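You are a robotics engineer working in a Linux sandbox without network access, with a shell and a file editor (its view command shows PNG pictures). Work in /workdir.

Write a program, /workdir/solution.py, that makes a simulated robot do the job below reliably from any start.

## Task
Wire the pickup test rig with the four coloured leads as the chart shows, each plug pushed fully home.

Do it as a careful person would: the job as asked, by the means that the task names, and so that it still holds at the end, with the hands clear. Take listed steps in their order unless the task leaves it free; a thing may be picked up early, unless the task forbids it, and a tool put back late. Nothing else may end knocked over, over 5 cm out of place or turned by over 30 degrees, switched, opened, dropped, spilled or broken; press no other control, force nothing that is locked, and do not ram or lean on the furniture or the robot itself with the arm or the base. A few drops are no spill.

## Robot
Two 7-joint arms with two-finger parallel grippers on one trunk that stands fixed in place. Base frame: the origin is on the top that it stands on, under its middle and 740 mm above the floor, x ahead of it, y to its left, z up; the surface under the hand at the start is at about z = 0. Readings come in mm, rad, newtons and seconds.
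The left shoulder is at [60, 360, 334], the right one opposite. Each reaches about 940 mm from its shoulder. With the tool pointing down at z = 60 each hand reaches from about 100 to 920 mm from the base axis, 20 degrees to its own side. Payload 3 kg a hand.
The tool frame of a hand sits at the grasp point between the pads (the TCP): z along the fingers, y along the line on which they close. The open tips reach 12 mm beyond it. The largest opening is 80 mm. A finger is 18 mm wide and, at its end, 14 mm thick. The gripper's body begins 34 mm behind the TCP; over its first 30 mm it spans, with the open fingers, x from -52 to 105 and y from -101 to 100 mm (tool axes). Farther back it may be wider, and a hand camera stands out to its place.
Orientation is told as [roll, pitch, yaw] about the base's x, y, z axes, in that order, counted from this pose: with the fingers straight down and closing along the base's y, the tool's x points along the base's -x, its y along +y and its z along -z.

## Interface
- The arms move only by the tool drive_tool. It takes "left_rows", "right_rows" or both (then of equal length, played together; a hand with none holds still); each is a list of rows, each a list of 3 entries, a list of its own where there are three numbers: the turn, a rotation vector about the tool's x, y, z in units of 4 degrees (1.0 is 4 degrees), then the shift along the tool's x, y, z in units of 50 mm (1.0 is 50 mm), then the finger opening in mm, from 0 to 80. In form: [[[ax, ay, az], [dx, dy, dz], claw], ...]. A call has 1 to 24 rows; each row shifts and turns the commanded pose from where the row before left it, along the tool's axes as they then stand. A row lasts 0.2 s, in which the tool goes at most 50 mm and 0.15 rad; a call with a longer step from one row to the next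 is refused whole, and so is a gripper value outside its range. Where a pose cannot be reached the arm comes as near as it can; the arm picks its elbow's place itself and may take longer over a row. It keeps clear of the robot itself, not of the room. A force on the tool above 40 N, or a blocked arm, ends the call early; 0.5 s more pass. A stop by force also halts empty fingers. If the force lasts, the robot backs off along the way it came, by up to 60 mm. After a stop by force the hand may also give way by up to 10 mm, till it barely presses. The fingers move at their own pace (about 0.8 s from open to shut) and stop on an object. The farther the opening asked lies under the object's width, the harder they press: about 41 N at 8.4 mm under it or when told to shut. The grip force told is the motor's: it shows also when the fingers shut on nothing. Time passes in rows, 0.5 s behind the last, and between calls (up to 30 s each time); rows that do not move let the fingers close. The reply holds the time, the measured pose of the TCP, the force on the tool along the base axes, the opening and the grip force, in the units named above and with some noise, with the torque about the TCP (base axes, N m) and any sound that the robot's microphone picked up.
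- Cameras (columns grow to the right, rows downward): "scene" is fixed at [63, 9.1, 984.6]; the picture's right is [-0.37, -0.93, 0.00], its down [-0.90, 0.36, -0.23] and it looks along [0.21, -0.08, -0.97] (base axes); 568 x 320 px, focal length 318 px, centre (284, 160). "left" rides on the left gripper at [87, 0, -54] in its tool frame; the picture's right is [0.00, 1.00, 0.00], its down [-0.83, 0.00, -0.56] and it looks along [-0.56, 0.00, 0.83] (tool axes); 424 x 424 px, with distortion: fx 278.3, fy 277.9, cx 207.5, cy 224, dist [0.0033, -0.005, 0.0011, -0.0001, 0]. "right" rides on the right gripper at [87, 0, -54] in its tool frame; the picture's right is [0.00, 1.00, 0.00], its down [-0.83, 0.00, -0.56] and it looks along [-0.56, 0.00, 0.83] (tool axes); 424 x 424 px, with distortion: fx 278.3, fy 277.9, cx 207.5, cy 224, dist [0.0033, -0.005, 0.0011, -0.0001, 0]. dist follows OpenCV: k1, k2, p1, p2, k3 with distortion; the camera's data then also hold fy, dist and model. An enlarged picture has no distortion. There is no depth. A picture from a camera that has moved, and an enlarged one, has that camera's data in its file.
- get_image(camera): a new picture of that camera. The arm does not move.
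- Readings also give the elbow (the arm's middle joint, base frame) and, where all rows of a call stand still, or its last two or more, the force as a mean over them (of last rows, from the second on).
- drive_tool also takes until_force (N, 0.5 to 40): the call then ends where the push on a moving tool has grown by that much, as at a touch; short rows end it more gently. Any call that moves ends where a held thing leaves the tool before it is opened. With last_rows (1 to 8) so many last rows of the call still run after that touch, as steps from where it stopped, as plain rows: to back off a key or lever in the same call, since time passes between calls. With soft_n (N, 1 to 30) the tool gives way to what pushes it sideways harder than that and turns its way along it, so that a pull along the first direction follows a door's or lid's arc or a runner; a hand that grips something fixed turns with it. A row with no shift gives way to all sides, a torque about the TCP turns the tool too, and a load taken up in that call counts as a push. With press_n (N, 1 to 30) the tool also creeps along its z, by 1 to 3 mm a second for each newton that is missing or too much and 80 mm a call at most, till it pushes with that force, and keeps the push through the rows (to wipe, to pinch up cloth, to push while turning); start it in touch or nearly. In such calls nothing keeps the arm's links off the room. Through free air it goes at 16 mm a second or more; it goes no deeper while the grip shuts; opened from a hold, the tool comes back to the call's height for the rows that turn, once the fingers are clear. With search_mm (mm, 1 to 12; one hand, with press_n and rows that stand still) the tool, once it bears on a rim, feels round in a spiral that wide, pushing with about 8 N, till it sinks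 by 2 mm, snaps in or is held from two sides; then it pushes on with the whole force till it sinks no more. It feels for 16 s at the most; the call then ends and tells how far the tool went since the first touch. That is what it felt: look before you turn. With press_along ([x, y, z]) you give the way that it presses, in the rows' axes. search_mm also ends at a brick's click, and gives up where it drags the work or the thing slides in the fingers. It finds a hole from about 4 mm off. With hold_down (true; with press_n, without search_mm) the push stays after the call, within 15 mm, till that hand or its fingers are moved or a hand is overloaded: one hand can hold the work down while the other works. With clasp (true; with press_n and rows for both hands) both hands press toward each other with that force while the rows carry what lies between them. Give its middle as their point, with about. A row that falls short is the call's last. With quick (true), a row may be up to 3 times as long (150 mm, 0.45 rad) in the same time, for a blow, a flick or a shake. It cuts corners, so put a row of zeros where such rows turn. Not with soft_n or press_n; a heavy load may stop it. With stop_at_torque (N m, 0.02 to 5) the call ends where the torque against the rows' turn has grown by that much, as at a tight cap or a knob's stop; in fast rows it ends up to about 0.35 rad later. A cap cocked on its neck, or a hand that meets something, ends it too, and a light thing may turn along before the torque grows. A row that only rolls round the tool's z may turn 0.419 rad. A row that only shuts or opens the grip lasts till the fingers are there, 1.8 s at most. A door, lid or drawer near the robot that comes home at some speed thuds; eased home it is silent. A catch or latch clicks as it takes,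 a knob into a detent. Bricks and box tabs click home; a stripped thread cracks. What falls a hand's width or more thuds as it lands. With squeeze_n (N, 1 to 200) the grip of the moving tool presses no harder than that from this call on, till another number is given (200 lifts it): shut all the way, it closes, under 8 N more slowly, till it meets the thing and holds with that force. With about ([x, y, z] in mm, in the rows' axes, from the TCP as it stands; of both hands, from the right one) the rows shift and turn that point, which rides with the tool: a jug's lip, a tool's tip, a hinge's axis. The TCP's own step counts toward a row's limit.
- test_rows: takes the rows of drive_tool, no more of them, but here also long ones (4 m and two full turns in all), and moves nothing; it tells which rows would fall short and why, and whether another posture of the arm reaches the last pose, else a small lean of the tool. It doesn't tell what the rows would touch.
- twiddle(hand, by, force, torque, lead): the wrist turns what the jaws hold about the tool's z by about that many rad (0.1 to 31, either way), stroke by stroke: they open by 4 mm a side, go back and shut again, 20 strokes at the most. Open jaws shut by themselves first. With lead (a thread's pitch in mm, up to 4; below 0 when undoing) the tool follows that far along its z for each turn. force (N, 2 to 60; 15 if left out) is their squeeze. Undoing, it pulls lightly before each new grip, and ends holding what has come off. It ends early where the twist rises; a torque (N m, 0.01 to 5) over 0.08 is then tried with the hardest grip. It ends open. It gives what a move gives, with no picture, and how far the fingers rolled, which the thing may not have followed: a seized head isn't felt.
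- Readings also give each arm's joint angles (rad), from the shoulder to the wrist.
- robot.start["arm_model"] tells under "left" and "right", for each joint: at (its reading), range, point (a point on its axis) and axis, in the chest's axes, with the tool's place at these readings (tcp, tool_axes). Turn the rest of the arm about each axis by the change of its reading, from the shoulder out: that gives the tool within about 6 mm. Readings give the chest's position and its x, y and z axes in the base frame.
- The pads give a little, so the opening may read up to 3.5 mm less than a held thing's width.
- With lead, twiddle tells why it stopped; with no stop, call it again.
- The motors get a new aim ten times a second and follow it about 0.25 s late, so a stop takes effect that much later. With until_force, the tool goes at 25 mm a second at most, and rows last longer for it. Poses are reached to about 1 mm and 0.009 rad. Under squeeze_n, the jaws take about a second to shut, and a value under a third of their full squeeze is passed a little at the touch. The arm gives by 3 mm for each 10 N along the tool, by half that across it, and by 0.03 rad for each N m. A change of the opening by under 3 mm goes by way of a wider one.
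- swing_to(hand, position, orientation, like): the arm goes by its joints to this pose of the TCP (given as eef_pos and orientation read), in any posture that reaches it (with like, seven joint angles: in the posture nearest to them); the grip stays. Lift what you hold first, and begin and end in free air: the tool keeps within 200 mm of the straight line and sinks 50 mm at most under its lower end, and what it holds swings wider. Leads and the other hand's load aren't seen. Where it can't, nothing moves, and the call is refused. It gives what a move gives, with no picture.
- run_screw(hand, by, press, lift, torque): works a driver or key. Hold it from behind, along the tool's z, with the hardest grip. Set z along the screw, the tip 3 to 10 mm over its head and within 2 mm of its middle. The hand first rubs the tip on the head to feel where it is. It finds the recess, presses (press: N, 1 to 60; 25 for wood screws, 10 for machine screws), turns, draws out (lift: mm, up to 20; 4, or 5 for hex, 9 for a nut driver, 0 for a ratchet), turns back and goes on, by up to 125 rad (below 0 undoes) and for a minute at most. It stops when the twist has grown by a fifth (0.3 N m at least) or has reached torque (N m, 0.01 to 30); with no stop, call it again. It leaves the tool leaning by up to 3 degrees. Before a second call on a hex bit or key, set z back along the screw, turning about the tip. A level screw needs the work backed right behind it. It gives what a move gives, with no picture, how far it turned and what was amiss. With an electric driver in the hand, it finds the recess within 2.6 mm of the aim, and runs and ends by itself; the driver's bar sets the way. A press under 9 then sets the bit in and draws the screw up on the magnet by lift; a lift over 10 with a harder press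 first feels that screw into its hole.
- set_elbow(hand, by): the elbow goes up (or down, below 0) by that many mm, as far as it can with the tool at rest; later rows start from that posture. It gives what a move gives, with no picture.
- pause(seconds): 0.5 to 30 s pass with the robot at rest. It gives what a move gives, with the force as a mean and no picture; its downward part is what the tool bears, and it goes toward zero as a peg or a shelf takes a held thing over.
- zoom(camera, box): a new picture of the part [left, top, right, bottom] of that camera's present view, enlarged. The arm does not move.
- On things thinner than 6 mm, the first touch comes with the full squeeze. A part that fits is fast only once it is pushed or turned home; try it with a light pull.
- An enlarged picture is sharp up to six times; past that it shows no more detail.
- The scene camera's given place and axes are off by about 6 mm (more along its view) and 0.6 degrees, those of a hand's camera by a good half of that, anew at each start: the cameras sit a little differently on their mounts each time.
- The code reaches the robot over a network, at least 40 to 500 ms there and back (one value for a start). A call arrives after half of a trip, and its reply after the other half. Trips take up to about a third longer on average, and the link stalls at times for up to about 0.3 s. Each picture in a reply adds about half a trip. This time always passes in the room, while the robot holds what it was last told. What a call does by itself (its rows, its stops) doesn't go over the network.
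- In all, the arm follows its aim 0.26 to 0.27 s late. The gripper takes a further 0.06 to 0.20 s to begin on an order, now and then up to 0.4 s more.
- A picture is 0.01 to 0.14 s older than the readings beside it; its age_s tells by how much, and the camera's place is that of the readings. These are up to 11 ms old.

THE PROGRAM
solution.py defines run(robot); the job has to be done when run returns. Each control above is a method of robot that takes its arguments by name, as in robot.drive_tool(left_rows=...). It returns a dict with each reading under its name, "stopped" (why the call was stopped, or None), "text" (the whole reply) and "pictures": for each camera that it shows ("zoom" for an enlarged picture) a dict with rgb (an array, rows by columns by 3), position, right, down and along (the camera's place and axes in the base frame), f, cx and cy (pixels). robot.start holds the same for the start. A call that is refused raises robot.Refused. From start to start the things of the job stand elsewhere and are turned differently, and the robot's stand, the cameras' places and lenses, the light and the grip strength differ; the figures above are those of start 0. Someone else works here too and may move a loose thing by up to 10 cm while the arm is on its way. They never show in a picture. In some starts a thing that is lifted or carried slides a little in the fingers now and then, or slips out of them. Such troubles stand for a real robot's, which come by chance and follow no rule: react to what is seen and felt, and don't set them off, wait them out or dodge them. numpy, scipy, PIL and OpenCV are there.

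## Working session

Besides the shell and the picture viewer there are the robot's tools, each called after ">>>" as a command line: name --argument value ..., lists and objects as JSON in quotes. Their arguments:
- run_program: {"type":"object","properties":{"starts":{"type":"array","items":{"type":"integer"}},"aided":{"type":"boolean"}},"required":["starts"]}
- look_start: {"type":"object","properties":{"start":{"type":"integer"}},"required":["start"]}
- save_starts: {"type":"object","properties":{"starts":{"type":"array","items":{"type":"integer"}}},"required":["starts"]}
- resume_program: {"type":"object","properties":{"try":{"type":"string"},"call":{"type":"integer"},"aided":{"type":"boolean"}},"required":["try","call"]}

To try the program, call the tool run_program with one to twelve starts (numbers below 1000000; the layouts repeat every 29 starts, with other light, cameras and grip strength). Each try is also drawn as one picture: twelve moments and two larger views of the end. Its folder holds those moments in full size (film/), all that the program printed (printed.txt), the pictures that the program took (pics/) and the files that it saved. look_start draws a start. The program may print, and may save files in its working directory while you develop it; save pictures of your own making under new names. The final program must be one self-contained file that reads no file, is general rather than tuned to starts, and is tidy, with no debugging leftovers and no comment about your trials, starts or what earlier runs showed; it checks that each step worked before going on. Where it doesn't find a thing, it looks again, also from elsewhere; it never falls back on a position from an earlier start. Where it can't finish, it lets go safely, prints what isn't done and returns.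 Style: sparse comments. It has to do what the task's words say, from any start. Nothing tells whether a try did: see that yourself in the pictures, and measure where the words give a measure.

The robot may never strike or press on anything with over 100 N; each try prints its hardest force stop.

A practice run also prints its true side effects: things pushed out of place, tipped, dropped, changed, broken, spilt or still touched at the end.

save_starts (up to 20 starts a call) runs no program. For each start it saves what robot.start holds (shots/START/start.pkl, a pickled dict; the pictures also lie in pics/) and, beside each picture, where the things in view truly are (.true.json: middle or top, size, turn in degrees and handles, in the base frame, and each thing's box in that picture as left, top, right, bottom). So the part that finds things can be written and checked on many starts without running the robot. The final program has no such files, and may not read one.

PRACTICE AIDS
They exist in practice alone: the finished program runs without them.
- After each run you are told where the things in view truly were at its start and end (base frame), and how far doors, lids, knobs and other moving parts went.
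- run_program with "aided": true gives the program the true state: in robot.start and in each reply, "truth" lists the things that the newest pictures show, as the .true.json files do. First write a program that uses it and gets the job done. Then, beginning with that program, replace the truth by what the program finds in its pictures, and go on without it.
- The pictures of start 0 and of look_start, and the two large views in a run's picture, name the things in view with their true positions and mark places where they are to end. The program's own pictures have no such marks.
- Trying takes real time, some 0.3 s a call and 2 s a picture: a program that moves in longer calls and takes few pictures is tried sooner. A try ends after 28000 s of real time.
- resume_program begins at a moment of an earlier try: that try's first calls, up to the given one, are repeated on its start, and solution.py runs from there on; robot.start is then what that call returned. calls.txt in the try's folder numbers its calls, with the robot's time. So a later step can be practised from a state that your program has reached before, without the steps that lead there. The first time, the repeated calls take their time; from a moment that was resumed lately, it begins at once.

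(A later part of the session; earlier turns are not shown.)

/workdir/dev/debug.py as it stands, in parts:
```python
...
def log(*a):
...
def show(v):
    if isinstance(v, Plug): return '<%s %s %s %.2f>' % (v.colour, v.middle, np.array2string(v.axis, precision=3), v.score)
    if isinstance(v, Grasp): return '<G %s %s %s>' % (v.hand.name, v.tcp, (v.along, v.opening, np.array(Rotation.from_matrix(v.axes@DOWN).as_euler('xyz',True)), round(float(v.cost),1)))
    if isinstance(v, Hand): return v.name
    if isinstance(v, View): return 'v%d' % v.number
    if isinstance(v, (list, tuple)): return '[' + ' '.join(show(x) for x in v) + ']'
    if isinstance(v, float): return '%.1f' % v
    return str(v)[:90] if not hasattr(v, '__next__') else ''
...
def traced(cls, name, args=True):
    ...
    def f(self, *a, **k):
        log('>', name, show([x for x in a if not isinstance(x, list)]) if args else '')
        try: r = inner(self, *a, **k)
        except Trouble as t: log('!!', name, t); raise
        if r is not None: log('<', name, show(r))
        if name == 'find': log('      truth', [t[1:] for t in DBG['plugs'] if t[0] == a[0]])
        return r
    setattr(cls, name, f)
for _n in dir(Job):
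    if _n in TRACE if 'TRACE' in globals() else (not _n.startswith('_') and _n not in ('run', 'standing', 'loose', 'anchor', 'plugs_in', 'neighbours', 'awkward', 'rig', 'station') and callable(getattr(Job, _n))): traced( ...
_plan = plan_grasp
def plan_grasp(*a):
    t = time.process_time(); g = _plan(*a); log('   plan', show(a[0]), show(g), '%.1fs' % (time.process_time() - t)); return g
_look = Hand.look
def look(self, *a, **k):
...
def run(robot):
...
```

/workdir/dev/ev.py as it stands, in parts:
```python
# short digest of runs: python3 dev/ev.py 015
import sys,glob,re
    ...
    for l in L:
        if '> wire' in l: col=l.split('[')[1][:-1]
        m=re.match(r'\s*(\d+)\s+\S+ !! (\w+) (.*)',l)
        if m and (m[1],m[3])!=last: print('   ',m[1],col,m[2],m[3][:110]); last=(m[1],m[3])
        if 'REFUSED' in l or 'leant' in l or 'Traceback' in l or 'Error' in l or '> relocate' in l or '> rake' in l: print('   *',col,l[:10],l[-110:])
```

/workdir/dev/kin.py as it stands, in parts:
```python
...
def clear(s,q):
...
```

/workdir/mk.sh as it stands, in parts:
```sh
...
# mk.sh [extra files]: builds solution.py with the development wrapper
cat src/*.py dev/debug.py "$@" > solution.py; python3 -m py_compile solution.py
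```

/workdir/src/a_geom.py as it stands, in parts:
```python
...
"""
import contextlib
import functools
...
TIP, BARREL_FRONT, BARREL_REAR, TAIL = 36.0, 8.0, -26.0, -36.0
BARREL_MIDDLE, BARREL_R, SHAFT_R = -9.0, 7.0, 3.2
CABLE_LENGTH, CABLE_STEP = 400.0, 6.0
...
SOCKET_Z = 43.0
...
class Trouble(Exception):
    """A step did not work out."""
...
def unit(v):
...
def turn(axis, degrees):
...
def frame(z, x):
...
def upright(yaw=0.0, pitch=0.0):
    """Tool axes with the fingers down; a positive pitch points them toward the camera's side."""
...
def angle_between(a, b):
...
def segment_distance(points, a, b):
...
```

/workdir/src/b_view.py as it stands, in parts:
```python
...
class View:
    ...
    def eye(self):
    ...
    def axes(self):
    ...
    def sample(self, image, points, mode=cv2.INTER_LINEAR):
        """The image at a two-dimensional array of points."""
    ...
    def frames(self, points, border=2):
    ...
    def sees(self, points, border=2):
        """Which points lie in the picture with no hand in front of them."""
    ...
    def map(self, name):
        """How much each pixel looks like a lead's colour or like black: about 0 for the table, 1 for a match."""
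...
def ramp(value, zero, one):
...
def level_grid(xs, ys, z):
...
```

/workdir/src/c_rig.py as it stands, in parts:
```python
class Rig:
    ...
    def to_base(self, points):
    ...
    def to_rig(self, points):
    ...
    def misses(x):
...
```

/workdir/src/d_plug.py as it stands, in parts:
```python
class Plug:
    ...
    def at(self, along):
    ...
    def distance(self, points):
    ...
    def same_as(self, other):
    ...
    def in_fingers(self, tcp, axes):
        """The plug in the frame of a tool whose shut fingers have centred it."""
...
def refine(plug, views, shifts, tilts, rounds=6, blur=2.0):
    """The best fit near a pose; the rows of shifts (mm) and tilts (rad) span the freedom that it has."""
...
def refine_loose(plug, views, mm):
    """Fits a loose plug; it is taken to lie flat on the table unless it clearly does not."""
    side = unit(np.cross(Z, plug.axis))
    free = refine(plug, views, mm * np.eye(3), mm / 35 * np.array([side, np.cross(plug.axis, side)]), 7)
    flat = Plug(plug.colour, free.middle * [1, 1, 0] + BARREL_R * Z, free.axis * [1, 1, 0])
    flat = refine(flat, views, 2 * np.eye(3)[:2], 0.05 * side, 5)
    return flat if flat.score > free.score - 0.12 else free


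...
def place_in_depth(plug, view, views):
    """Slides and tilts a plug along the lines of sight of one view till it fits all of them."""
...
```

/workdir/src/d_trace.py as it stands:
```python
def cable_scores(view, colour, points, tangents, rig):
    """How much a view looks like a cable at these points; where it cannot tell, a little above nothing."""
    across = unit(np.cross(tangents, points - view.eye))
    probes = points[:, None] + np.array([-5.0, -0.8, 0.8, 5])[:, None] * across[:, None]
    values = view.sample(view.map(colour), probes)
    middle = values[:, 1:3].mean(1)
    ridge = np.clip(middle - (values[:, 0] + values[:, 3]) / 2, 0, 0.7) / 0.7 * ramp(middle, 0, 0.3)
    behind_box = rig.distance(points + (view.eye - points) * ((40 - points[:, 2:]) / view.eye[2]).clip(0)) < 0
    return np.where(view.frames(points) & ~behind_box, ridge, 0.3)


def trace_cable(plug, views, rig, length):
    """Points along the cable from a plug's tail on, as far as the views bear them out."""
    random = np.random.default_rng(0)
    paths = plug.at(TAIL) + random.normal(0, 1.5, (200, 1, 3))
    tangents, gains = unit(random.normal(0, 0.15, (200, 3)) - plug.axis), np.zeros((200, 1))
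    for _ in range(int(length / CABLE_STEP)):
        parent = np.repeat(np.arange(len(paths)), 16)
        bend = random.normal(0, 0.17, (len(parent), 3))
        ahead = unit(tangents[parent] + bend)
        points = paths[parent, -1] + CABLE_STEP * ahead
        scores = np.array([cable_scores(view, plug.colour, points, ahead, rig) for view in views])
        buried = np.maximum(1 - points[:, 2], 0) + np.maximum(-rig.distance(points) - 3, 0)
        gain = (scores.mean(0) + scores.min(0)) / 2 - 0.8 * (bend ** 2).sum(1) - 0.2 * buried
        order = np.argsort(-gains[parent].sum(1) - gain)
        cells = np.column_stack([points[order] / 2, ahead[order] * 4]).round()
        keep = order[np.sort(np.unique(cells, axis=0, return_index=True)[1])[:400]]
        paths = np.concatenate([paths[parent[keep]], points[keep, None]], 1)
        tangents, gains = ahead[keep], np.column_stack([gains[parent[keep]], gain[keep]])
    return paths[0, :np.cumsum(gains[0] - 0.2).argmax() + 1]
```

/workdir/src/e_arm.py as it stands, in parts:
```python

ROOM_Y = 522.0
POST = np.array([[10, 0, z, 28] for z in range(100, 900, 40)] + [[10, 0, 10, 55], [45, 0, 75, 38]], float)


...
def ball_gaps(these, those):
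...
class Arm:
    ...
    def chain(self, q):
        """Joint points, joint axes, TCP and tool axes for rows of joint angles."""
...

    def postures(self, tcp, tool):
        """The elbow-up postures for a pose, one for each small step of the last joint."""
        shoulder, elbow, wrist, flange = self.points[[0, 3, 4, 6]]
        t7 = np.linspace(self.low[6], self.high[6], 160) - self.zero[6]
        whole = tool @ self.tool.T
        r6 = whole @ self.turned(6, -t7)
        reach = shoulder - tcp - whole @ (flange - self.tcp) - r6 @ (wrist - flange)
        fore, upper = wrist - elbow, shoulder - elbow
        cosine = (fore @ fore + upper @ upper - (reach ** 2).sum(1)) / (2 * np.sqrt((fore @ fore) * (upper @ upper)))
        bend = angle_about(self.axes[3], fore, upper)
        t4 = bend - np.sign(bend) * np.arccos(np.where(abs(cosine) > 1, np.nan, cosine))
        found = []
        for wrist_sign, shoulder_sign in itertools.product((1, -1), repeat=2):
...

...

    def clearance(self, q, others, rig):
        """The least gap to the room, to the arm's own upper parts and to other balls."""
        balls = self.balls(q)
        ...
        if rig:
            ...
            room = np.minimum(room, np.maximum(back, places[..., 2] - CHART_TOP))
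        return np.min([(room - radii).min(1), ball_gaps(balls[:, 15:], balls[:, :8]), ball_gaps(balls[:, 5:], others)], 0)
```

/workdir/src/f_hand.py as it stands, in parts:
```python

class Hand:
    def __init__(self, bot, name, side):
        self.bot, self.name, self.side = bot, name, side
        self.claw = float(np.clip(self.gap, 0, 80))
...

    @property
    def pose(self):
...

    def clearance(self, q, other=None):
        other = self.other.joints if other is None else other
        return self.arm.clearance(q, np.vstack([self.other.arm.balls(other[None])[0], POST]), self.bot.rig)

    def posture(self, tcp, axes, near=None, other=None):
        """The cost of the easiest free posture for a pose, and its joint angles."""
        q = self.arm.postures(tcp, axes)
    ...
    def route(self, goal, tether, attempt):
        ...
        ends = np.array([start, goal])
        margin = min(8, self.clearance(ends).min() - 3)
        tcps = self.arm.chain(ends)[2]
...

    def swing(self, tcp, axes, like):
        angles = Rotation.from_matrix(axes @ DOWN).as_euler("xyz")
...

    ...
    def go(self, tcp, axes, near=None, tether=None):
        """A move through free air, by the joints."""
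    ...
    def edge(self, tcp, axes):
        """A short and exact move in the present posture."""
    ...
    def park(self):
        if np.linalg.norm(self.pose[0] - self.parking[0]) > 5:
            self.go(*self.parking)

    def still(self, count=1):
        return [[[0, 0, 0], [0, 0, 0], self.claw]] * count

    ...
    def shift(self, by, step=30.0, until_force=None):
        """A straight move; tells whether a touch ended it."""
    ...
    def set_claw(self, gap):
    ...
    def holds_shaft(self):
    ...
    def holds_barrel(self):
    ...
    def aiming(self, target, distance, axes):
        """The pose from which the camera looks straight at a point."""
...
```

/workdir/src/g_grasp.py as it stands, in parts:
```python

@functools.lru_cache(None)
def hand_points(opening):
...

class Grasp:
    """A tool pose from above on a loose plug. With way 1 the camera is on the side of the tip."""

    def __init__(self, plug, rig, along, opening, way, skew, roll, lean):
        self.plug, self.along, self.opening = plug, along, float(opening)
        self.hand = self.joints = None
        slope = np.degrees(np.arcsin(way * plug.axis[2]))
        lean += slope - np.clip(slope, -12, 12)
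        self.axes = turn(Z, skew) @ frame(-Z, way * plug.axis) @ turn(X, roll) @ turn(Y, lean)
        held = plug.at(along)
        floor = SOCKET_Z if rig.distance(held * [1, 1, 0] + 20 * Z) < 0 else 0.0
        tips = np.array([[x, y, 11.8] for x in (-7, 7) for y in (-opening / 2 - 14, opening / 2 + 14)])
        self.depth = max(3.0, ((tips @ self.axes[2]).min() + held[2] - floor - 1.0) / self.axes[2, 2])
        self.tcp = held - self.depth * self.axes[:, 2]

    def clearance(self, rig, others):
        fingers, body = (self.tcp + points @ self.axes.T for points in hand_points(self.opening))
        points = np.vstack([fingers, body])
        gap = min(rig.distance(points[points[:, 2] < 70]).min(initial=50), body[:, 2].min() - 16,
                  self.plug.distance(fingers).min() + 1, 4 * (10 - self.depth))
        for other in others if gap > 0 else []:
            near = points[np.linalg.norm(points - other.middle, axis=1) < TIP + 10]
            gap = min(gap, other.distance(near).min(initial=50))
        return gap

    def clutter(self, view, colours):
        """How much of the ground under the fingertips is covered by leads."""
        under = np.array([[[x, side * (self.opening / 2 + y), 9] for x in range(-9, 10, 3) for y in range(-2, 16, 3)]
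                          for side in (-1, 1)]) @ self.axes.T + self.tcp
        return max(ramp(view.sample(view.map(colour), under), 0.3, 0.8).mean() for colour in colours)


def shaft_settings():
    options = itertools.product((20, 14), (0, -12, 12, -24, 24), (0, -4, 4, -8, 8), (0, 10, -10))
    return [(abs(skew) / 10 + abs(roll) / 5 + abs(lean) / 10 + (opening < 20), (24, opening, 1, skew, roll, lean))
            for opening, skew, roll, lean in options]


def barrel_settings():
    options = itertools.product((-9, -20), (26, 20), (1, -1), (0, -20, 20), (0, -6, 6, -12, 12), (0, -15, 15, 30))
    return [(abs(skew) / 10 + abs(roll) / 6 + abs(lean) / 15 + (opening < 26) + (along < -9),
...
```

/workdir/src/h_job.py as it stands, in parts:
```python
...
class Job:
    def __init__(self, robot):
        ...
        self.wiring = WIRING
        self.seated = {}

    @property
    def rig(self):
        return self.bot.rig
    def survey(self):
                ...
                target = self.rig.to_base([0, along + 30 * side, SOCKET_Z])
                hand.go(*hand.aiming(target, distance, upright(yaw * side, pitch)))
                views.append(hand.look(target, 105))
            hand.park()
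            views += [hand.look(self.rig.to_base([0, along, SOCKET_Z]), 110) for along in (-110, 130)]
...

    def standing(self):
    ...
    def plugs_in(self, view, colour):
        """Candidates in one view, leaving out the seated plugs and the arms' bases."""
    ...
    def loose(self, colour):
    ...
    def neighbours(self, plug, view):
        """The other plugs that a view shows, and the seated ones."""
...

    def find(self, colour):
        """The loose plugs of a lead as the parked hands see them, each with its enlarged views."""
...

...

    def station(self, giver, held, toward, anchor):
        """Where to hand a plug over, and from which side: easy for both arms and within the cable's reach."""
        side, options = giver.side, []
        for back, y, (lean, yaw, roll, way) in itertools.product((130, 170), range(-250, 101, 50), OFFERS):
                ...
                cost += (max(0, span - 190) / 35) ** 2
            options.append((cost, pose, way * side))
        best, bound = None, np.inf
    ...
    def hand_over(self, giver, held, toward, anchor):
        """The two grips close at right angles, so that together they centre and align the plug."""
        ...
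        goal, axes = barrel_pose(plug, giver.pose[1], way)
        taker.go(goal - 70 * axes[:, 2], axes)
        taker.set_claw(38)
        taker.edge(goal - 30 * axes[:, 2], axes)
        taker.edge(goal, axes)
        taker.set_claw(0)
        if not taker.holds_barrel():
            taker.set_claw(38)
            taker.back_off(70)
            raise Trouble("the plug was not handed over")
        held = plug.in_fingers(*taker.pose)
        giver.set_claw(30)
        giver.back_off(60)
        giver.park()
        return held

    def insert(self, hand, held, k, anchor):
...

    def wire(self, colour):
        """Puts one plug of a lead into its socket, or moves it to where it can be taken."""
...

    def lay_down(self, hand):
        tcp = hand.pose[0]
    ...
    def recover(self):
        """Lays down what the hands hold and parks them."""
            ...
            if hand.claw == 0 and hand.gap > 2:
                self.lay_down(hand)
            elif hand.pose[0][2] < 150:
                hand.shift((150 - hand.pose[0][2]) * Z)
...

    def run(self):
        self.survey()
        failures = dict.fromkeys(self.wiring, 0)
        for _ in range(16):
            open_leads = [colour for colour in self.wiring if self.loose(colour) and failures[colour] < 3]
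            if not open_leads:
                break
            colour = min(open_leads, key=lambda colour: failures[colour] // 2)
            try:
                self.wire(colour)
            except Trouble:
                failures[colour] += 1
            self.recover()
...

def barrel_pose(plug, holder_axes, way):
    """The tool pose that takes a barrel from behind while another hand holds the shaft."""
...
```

View /workdir/v/t.png

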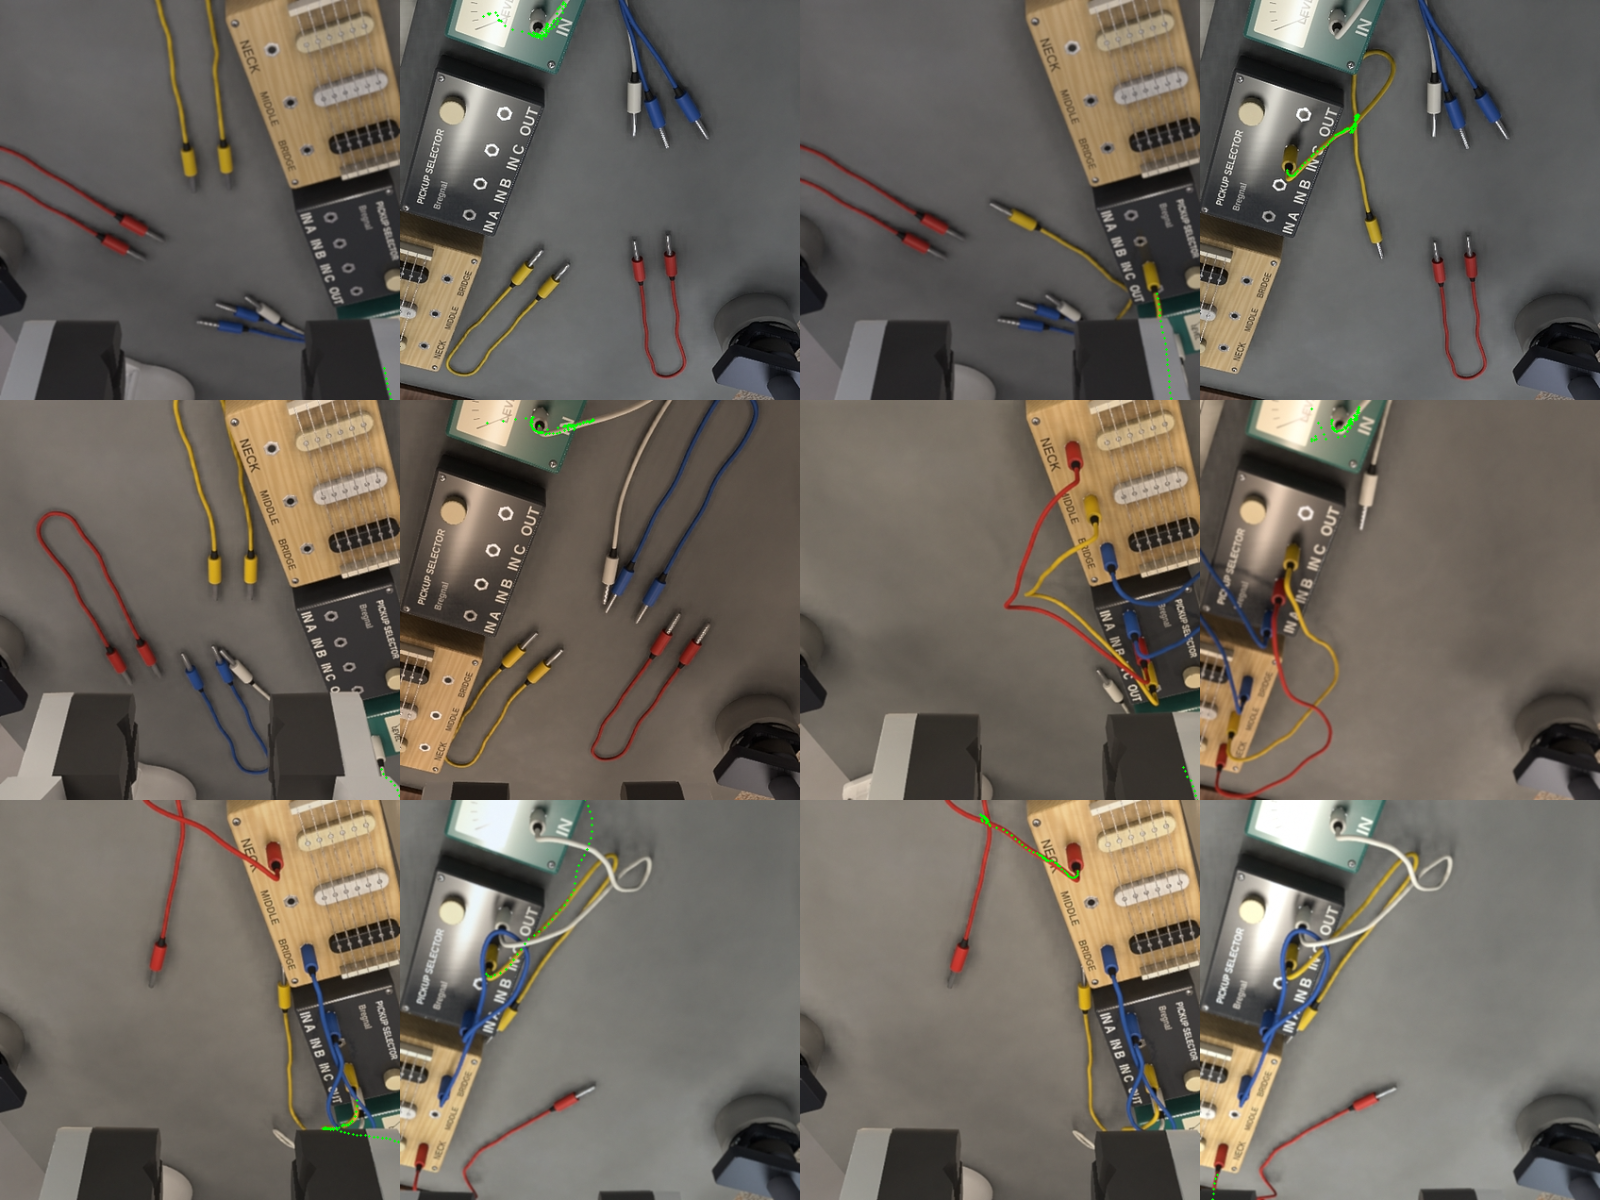

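```bash
cd /workdir && cat > dev/ed.py <<'E'
def sub(f,a,b):
    f='/workdir/'+f; s=open(f).read(); assert s.count(a)==1,(f,a,s.count(a)); open(f,'w').write(s.replace(a,b))
def block(f,start,end,new):
    f='/workdir/'+f; s=open(f).read(); i=s.index(start); j=s.index(end,i) if end else len(s); open(f,'w').write(s[:i]+new+s[j:])
A,B,C,D,T,E,H,G,J='src/a_geom.py src/b_view.py src/c_rig.py src/d_plug.py src/d_trace.py src/e_arm.py src/f_hand.py src/g_grasp.py src/h_job.py'.split(); DBG='dev/debug.py'
E
python3 - <<'E'
exec(open('dev/ed.py').read())
sub(T,'np.where(view.frames(points) & ~behind_box, ridge, 0.3)','np.where(view.sees(points) & ~behind_box, ridge, 0.15)')
sub(T,'gain = (scores.mean(0) + scores.min(0)) / 2 -','gain = (scores.mean(0) + np.sort(scores, 0)[-2]) / 2 -')
sub(T,'np.cumsum(gains[0] - 0.2)','np.cumsum(gains[0] - 0.3)')
sub(D,'return flat if flat.score > free.score - 0.12 else free','return flat if flat.score > free.score - 0.12 or free.at(BARREL_MIDDLE)[2] < BARREL_R + 1.5 else free')
block(H,'    def clearance','    def posture','''    def clearance(self, q, other=None):
        balls = self.other.arm.balls((self.other.joints if other is None else other)[None])[0]
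        balls[HAND_BALLS:, 3] += 12
        return self.arm.clearance(q, np.vstack([balls, POST]), self.bot.rig)

''')
sub(E,'ROOM_Y = 522.0\n','ROOM_Y = 522.0\nHAND_BALLS = 15\n')
sub(E,'ball_gaps(balls[:, 15:], balls[:, :8]), ball_gaps(balls[:, 5:], others)], 0)','ball_gaps(balls[:, HAND_BALLS:], balls[:, :8]),\n                       ball_gaps(balls[:, 5:], others)], 0)')
block(H,'        margin = min(8,','    def swing','''        margins = np.minimum(22, (self.clearance(ends) - 3 + np.outer(np.arange(20), [3, 0]) +
                                  np.outer(np.arange(20)[::-1], [0, 3])).min(1))
        tcps = self.arm.chain(ends)[2]
        floor = min(tcps[:, 2].min() - 12, 290)
        leash = np.inf if tether is None else max(np.linalg.norm(tcps - tether, axis=1).max() + 15, 250)
        for spread in np.r_[0.1 * max(attempt - 1, 0), np.linspace(0.1, 0.7, 200)]:
            via = np.clip((start + goal) / 2 + spread * random.normal(size=7), self.arm.low + 0.1, self.arm.high - 0.1)
            path = np.vstack([np.linspace(start, via, 10), np.linspace(via, goal, 10)])
            tcps = self.arm.chain(path)[2]
            held_back = tether is not None and np.linalg.norm(tcps - tether, axis=1).max() > leash
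            if tcps[:, 2].min() > floor and not held_back and (self.clearance(path) > margins).all():
                if not spread and not attempt and keeps_near_line(tcps):
                    return None
                if keeps_near_line(tcps[:10]) and keeps_near_line(tcps[10:]):
                    return via
        raise Trouble(f"the {self.name} arm has no free way")

''')
sub(H,'''

class Hand:''','''

def keeps_near_line(tcps):
    """Whether a path is one that the robot accepts for a single swing."""
    ends = tcps[0], tcps[-1] + 1e-3
    return segment_distance(tcps, *ends).max() < 165 and tcps[:, 2].min() > min(end[2] for end in ends) - 30


class Hand:''')
sub(H,'''            self.go(*self.parking)
''','''            self.go(*self.parking)
        if self.claw < 80:
            self.set_claw(80)
''')
block(G,'class Grasp',None,'''class Grasp:
    """A tool pose from above on a plug or a piece of cable. With way 1 the camera is on the side of the tip."""

    def __init__(self, rig, plug, along, opening, way, skew, roll, lean):
        self.plug, self.opening = plug, float(opening)
        self.hand = self.joints = self.cost = None
        slope = np.degrees(np.arcsin(way * plug.axis[2]))
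        lean += slope - np.clip(slope, -12, 12)
        self.axes = turn(Z, skew) @ frame(-Z, way * plug.axis) @ turn(X, roll) @ turn(Y, lean)
        held = plug.at(along)
        floor = SOCKET_Z if rig.distance(held * [1, 1, 0] + 20 * Z) < 0 else 0.0
        tips = np.array([[x, y, 11.8] for x in (-7, 7) for y in (-opening / 2 - 14, opening / 2 + 14)])
        self.depth = max(1.5, ((tips @ self.axes[2]).min() + held[2] - floor - 1.0) / self.axes[2, 2])
        self.tcp = held - self.depth * self.axes[:, 2]

    def clearance(self, rig, others):
        fingers, body = (self.tcp + points @ self.axes.T for points in hand_points(self.opening))
        points = np.vstack([fingers, body])
        gap = min(rig.distance(points[points[:, 2] < 70]).min(initial=50), body[:, 2].min() - 16,
                  self.plug.distance(fingers).min() + 1, 4 * (10 - self.depth))
        for other in others if gap > 0 else []:
            if np.linalg.norm(other.middle - self.tcp) < 170:
                near = points[np.linalg.norm(points - other.middle, axis=1) < TIP + 10]
                gap = min(gap, other.distance(near).min(initial=50))
        return gap

    def clutter(self, view, colours):
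        """How much of the ground under the fingertips is covered by leads, and between them by other leads."""
        half, xs = self.opening / 2, np.arange(-9, 10, 3)
        under = level_grid(xs, np.outer([-1, 1], half + np.arange(-2, 16, 3)).ravel(), 9)
        between = level_grid(xs, np.outer([-1, 1], np.linspace(5, half, 3)).ravel(), 9)
        areas = [(under, colour) for colour in colours] + [(between, c) for c in colours if c != self.plug.colour]
        return max(ramp(view.sample(view.map(colour), area @ self.axes.T + self.tcp), 0.3, 0.8).mean()
                   for area, colour in areas)


def shaft_grips(plug):
    options = itertools.product((20, 14), (0, -12, 12, -24, 24), (0, -4, 4, -8, 8), (0, 10, -10))
    return [(abs(skew) / 10 + abs(roll) / 5 + abs(lean) / 10 + (opening < 20), (plug, 24, opening, 1, skew, roll, lean))
            for opening, skew, roll, lean in options]


def cable_grips(colour, path):
    """Grips on a cable that is given from its loose plug on; the nearer to the plug, the better."""
    grips = []
    for k in range(2, len(path) - 1, 2):
        tangent = unit(path[k - 1] - path[k + 1])
        if abs(tangent[2]) < 0.75:
            piece = Plug(colour, np.r_[path[k, :2], max(path[k, 2] - 3, 0) + 3], tangent * [1, 1, 0])
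            piece.middle[2] = max(piece.middle[2], 6.0)
            piece.reach = k * CABLE_STEP
            grips += [(abs(piece.reach - 20) / 30 + abs(skew) / 15 + 3 * abs(tangent[2]) + (opening < 26),
                       (piece, 0, opening, way, skew, 0, 0))
                      for opening, way, skew in itertools.product((26, 18), (1, -1), (0, -25, 25))]
    return grips


def plan_grasp(grips, hands, others, view, colours):
    """The cheapest of the grips that one of the hands can reach without touching anything else, or None."""
    tickets, postures_left = itertools.count(), 70
    queue = sorted((cost, next(tickets), grip, None, None) for cost, grip in grips)
    while queue and hands:
        cost, _, grip, hand, joints = heapq.heappop(queue)
        rig = hands[0].bot.rig
        grasp = Grasp(rig, *grip)
        if hand is None:
            gap = grasp.clearance(rig, others)
            if gap > 0.8:
                cost += max(0, 4 - gap) + 20 * grasp.clutter(view, colours) + 1
                for hand in hands:
                    heapq.heappush(queue, (cost, next(tickets), grip, hand, None))
        elif joints is not None:
            if hand.posture(grasp.tcp + HOVER * Z, grasp.axes, joints)[1] is not None:
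                grasp.hand, grasp.joints, grasp.cost = hand, joints, cost
                return grasp
        elif postures_left:
            postures_left -= 1
            strain, joints = hand.posture(grasp.tcp, grasp.axes)
            if joints is not None:
                cost += strain + 0.25 * (joints[6] + 0.8) ** 2 - 1
                heapq.heappush(queue, (cost, next(tickets), grip, hand, joints))
    return None
''')
sub(G,'''            piece = Plug(colour, np.r_[path[k, :2], max(path[k, 2] - 3, 0) + 3], tangent * [1, 1, 0])
            piece.middle[2] = max(piece.middle[2], 6.0)
''','''            piece = Plug(colour, np.r_[path[k, :2], max(path[k, 2], 6.0)], tangent * [1, 1, 0])
''')
sub(G,'@functools.lru_cache(None)','HOVER = 105.0\n\n\n@functools.lru_cache(None)')
sub(J,'''        self.seated = {}
''','''        self.seated = {}
        self.misses = []
        self.setbacks = collections.Counter()
''')
sub(A,'import contextlib','import collections\nimport contextlib')
sub(J,'''                hand.go(*hand.aiming(target, distance, upright(yaw * side, pitch)))
                views.append(hand.look(target, 105))
''','''                poses = [hand.aiming(target, distance + more, upright(yaw * side, pitch)) for more in (0, 25, 50)]
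                with contextlib.suppress(Trouble):
                    hand.go(*min(poses, key=lambda pose: hand.posture(*pose)[0] + pose[0][2] / 15))
                    views.append(hand.look(target, 105))
''')
block(J,'    def find(self','    def station','''    def find(self, colour, wide):
        """The loose plugs of a lead in a wide view from each hand, each with its enlarged views."""
        guesses = [place_in_depth(plug, view, wide) for view in wide for plug in self.plugs_in(view, colour)]
        found, tried = [], []
        for guess in sorted(guesses, key=lambda plug: -plug.score)[:8]:
            sure = sum(plug.score > 0.75 for plug, _ in found)
            if sure < self.loose(colour) and not any(guess.same_as(other) for other in tried + self.standing()):
                views = [hand.look(guess.middle, 50) for hand in self.bot.hands]
                plug = refine_loose(guess, views, 2.5)
                known = [other for other, _ in found] + self.standing()
                if plug.score > 0.5 and abs(plug.axis[2]) < 0.85 and not any(plug.same_as(other) for other in known):
                    found.append((plug, views))
                tried += [guess, plug]
        found.sort(key=lambda item: -item[0].score)
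        return [item for item in found[:self.loose(colour)] if item[0].score > found[0][0].score - 0.2]

    def choose(self, found, wide, alone=False):
        """The best grasp on the plugs found, with that plug's views. Alone, other loose plugs are left out."""
        options = []
        for plug, views in found:
            view = min(wide, key=lambda view: np.linalg.norm((view.eye - plug.middle)[:2]))
            hands = [hand for hand in self.bot.hands
                     if not any(by is hand and plug.same_as(missed) for by, missed in self.misses)]
            others = self.standing() if alone else self.neighbours(plug, view)
            grasp = plan_grasp(shaft_grips(plug), hands, others, view, self.wiring)
            if grasp and grasp.cost < 8 + 3 * self.setbacks[plug.colour]:
                # The plug that lies nearer to the boxes goes first, so that the easier one is left.
                options.append((grasp.cost + min(self.rig.distance(plug.middle), 90) / 30, grasp, views))
        return min(options, key=lambda option: option[0])[1:] if options else None

    def come_down(self, grasp):
        hand = grasp.hand
        hand.set_claw(grasp.opening)
        if angle_between(grasp.axes, hand.aim[1]) > 5:
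            hand.go(grasp.tcp + 90 * Z, grasp.axes, grasp.joints)
        hand.swing(grasp.tcp + 17 * Z, grasp.axes, grasp.joints)
        if hand.shift(-17 * Z, 4, until_force=4):
            hand.shift(0.8 * Z)
        if hand.pose[0][2] > grasp.tcp[2] + 10.8 - grasp.depth:
            raise Trouble("the fingers came down on something")

    def pick(self, grasp, far_views):
        """Looks again from close by, grips the plug by its shaft and tells how it lies in the fingers."""
        hand, plug = grasp.hand, grasp.plug
        hand.go(grasp.tcp + HOVER * Z, grasp.axes, grasp.joints)
        view = hand.look(plug.middle, 75)
        if refine(plug, [view], 2 * np.eye(3)[:2], 0.05 * np.cross(Z, plug.axis)).score < 0.4:
            raise Trouble("the plug is not where it was seen")
        plug = refine_loose(plug, [view, view] + far_views, 1.5)
        plug = refine(plug, [view], np.eye(3)[:2], 0.03 * np.cross(Z, plug.axis), 4, 1.3)
        grasp = plan_grasp(shaft_grips(plug), [hand], self.neighbours(plug, view), view, self.wiring)
        if not grasp:
            raise Trouble("there is no room for the fingers")
        self.come_down(grasp)
        hand.set_claw(0)
        if not hand.holds_shaft():
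            hand.set_claw(grasp.opening)
            raise Trouble("the fingers did not close on the plug")
        return plug.in_fingers(*hand.pose)

    def lift(self, hand, height, anchor):
        tcp = hand.aim[0]
        slack = 0 if anchor is None else 30 * unit((anchor - tcp) * [1, 1, 0]) * (np.linalg.norm(anchor - tcp) > 220)
        hand.shift(20 * Z, 10)
        hand.shift(max(height - tcp[2] - 20, 10) * Z + slack)

    def open_spot(self, plug, grasp, others, view):
        """How far to carry a cable so that its plug comes to lie in the open."""
        spots = level_grid(self.rig.origin[0] - np.arange(105.0, 190, 20), np.arange(-250.0, 151, 20), 7).reshape(-1, 3)
        ways = (spots - plug) * [1, 1, 0]
        lengths = np.linalg.norm(ways, axis=1)
        around = spots[:, None] + level_grid(*[np.arange(-40.0, 41, 4)] * 2, 0).reshape(-1, 3)
        cost = lengths / 70 + np.maximum(50 - lengths, 0) / 5 + np.maximum(240 - spots[:, 0], 0) / 50
        cost += sum(15 * ramp(view.sample(view.map(colour), around), 0.3, 0.8).mean(1)
                    for colour in self.wiring if colour != grasp.plug.colour)
        cost += sum(np.maximum(55 - other.distance(spots), 0) / 12 for other in others)
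        anchor = self.anchor(grasp.plug.colour)
        if anchor is not None:
            span = np.linalg.norm(grasp.tcp + ways - anchor, axis=1)
            cost += np.maximum(span + grasp.plug.reach + 70 - CABLE_LENGTH, 0) / 15
        for k in np.argsort(cost)[:30]:
            if grasp.hand.posture(grasp.tcp + ways[k], grasp.axes, grasp.joints)[0] < 12:
                return ways[k]
        raise Trouble("there is no open place within reach")

    def tow(self, plug, views):
        """Draws a plug that cannot be gripped into the open by its cable, traced from it or from its seated mate."""
        seated = plug.axis[2] < -0.99
        path = trace_cable(plug, views, self.rig, CABLE_LENGTH if seated else 240)
        end = path[-1] if seated else plug.middle
        others = self.neighbours(plug, views[0])
        grips = cable_grips(plug.colour, path[:10:-1] if seated else path)
        grasp = plan_grasp(grips, self.bot.hands, others + [plug], views[0], self.wiring)
        if not grasp:
            raise Trouble(f"the {plug.colour} cable cannot be gripped")
        hand, way = grasp.hand, self.open_spot(end, grasp, others, views[0])
        rise = 15 + min(0.8 * grasp.plug.reach + 70, 170) * (self.rig.to_rig(end)[0] > -30)
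        hand.go(grasp.tcp + HOVER * Z, grasp.axes, grasp.joints)
        self.come_down(grasp)
        hand.set_claw(0)
        if hand.gap < 7:
            hand.shift(rise * Z, 10, until_force=5)
            hand.shift(way, 10, until_force=5)
            hand.shift(min(grasp.tcp[2] + 4 - hand.aim[0][2], -1) * Z, 10, until_force=4)
        hand.set_claw(grasp.opening)
        hand.shift(110 * Z)

''')
block(J,'        taker.go(goal - 70','        giver.park()','''        taker.go(goal - 70 * axes[:, 2], axes)
        taker.set_claw(38)
        taker.edge(goal - 40 * axes[:, 2], axes)
        taker.shift(40 * axes[:, 2], 5, until_force=8)
        if (goal - taker.pose[0]) @ axes[:, 2] < 5:
            taker.set_claw(0)
        if not taker.holds_barrel():
            taker.set_claw(38)
            taker.shift(-80 * axes[:, 2], 20)
            raise Trouble("the plug was not handed over")
        held = plug.in_fingers(*taker.pose)
        giver.set_claw(36)
        taker.shift(-80 * axes[:, 2], 20)
''')
sub(J,'            options.append((cost, pose, way * side))','            options.append((cost + random.uniform(0, min(self.setbacks[held.colour], 2)), pose, way * side))')
sub(J,'        side, options = giver.side, []','        side, options, random = giver.side, [], np.random.default_rng(self.setbacks.total())')
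block(J,'    def wire','    def lay_down','''    def wire(self, grasp, views):
        """Puts one plug into a free socket of its lead."""
        giver, colour = grasp.hand, grasp.plug.colour
        anchor = self.anchor(colour)
        try:
            held = self.pick(grasp, views)
        except Trouble:
            self.misses.append((giver, grasp.plug))
            raise
        free = [k for k in self.wiring[colour] if k not in self.seated]
        k = min(free, key=lambda k: abs(self.rig.sockets[k][1] - grasp.plug.at(TAIL - 60)[1]))
        self.lift(giver, 125, anchor)
        held = self.hand_over(giver, held, (grasp.tcp[1] + self.rig.sockets[k][1]) / 2, anchor)
        self.insert(giver.other, held, k, anchor)

    def fetch(self, colour, found):
        """Looks at a lead from right above; takes a plug if that shows a way, else tows it."""
        seated = [plug for plug in self.standing() if plug.colour == colour]
        places = [plug.middle for plug, _ in found] or [self.rig.sockets[k] for k in self.wiring[colour]]
        y = np.clip(np.mean(places, 0)[1] + 90 * (self.setbacks[colour] % 3 - 1) * (not found), -260, 200)
        hand = self.bot.left if y > -60 else self.bot.right
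        hand.go(np.array([self.rig.origin[0] - 80, y, 330]), upright(0, 20))
        wide = [hand.look(np.array([self.rig.origin[0] - 110, y, 0]), 260), hand.other.look()]
        found = self.find(colour, wide) or found
        if not found and not seated:
            raise Trouble(f"no {colour} plug was found")
        plug = found[self.setbacks[colour] % len(found)][0] if found else seated[0]
        target, radius = (plug.at(TAIL - 50), 150) if found else (plug.middle - 60 * X, 230)
        views = [hand.look(target, radius), hand.other.look(target, radius)]
        hand.park()
        choice = self.choose(found, wide[:1])
        if choice:
            return self.wire(*choice)
        self.misses.clear()
        self.tow(plug, views + [hand.look(target, radius)])
        self.setbacks[colour] += 1

    def step(self, leads):
        """Works on the first of the leads that no other loose plug is in the way of."""
        wide = [hand.look(self.rig.to_base([-140, 40 * hand.side, 0]), 230) for hand in self.bot.hands]
        found = {}
        try:
            for colour in leads:
                found[colour] = self.find(colour, wide)
                choice = self.choose(found[colour], wide)
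                if choice:
                    return self.wire(*choice)
                if not self.choose(found[colour], wide, alone=True):
                    break
            self.fetch(colour, found[colour])
        except Trouble:
            self.setbacks[colour] += 1

''')
block(J,'    def run(self','def barrel_pose','''    def run(self):
        self.survey()
        while True:
            leads = [colour for colour in self.wiring if self.loose(colour) and self.setbacks[colour] < 8]
            if not leads:
                break
            self.step(sorted(leads, key=lambda colour: self.setbacks[colour] // 3))
            self.recover()
        print("seated", len(self.seated), "setbacks", dict(self.setbacks))


''')
sub(J,'''                self.lay_down(hand)
            elif''','''                self.lay_down(hand)
            elif''')
# debug wrapper
sub(DBG,"(v.along, v.opening,","(round(getattr(v.plug,'reach',-1)), v.opening,")
sub(DBG,"log('   plan', show(a[0]), show(g),","log('   plan', show(a[0][0][1][0]) if a[0] else '', show(g),")
sub(DBG,"        except Trouble as t: log('!!', name, t); raise","""        except Trouble as t:
            log('!!', name, t)
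            if not hasattr(t, 'seen'):
                t.seen = 1
                if name in ('hand_over', 'insert', 'come_down', 'pick', 'lift'): [self.bot.robot.get_image(camera=c) for c in ('left', 'right')]
            raise""")
sub(DBG,"'awkward', 'rig', 'station')","'choose', 'rig', 'station')")
sub(DBG,"_look = Hand.look","""_trace = trace_cable
def trace_cable(plug, views, *a):
    p = _trace(plug, views, *a); DBG['events'].append(('trace', vars(plug), [v.number for v in views], p)); log('   trace', len(p) * 6, p[0], p[-1], p[::5, 2].round()); return p
_look = Hand.look""")
sub('dev/ev.py',"if '> wire' in l: col=l.split('[')[1][:-1]","if '> find' in l: col=l.split('[')[1].split(']')[0]")
sub('dev/ev.py',"'> relocate' in l or '> rake' in l","'> fetch' in l or '   trace' in l")
E
./mk.sh
```

```text
(no output)
```

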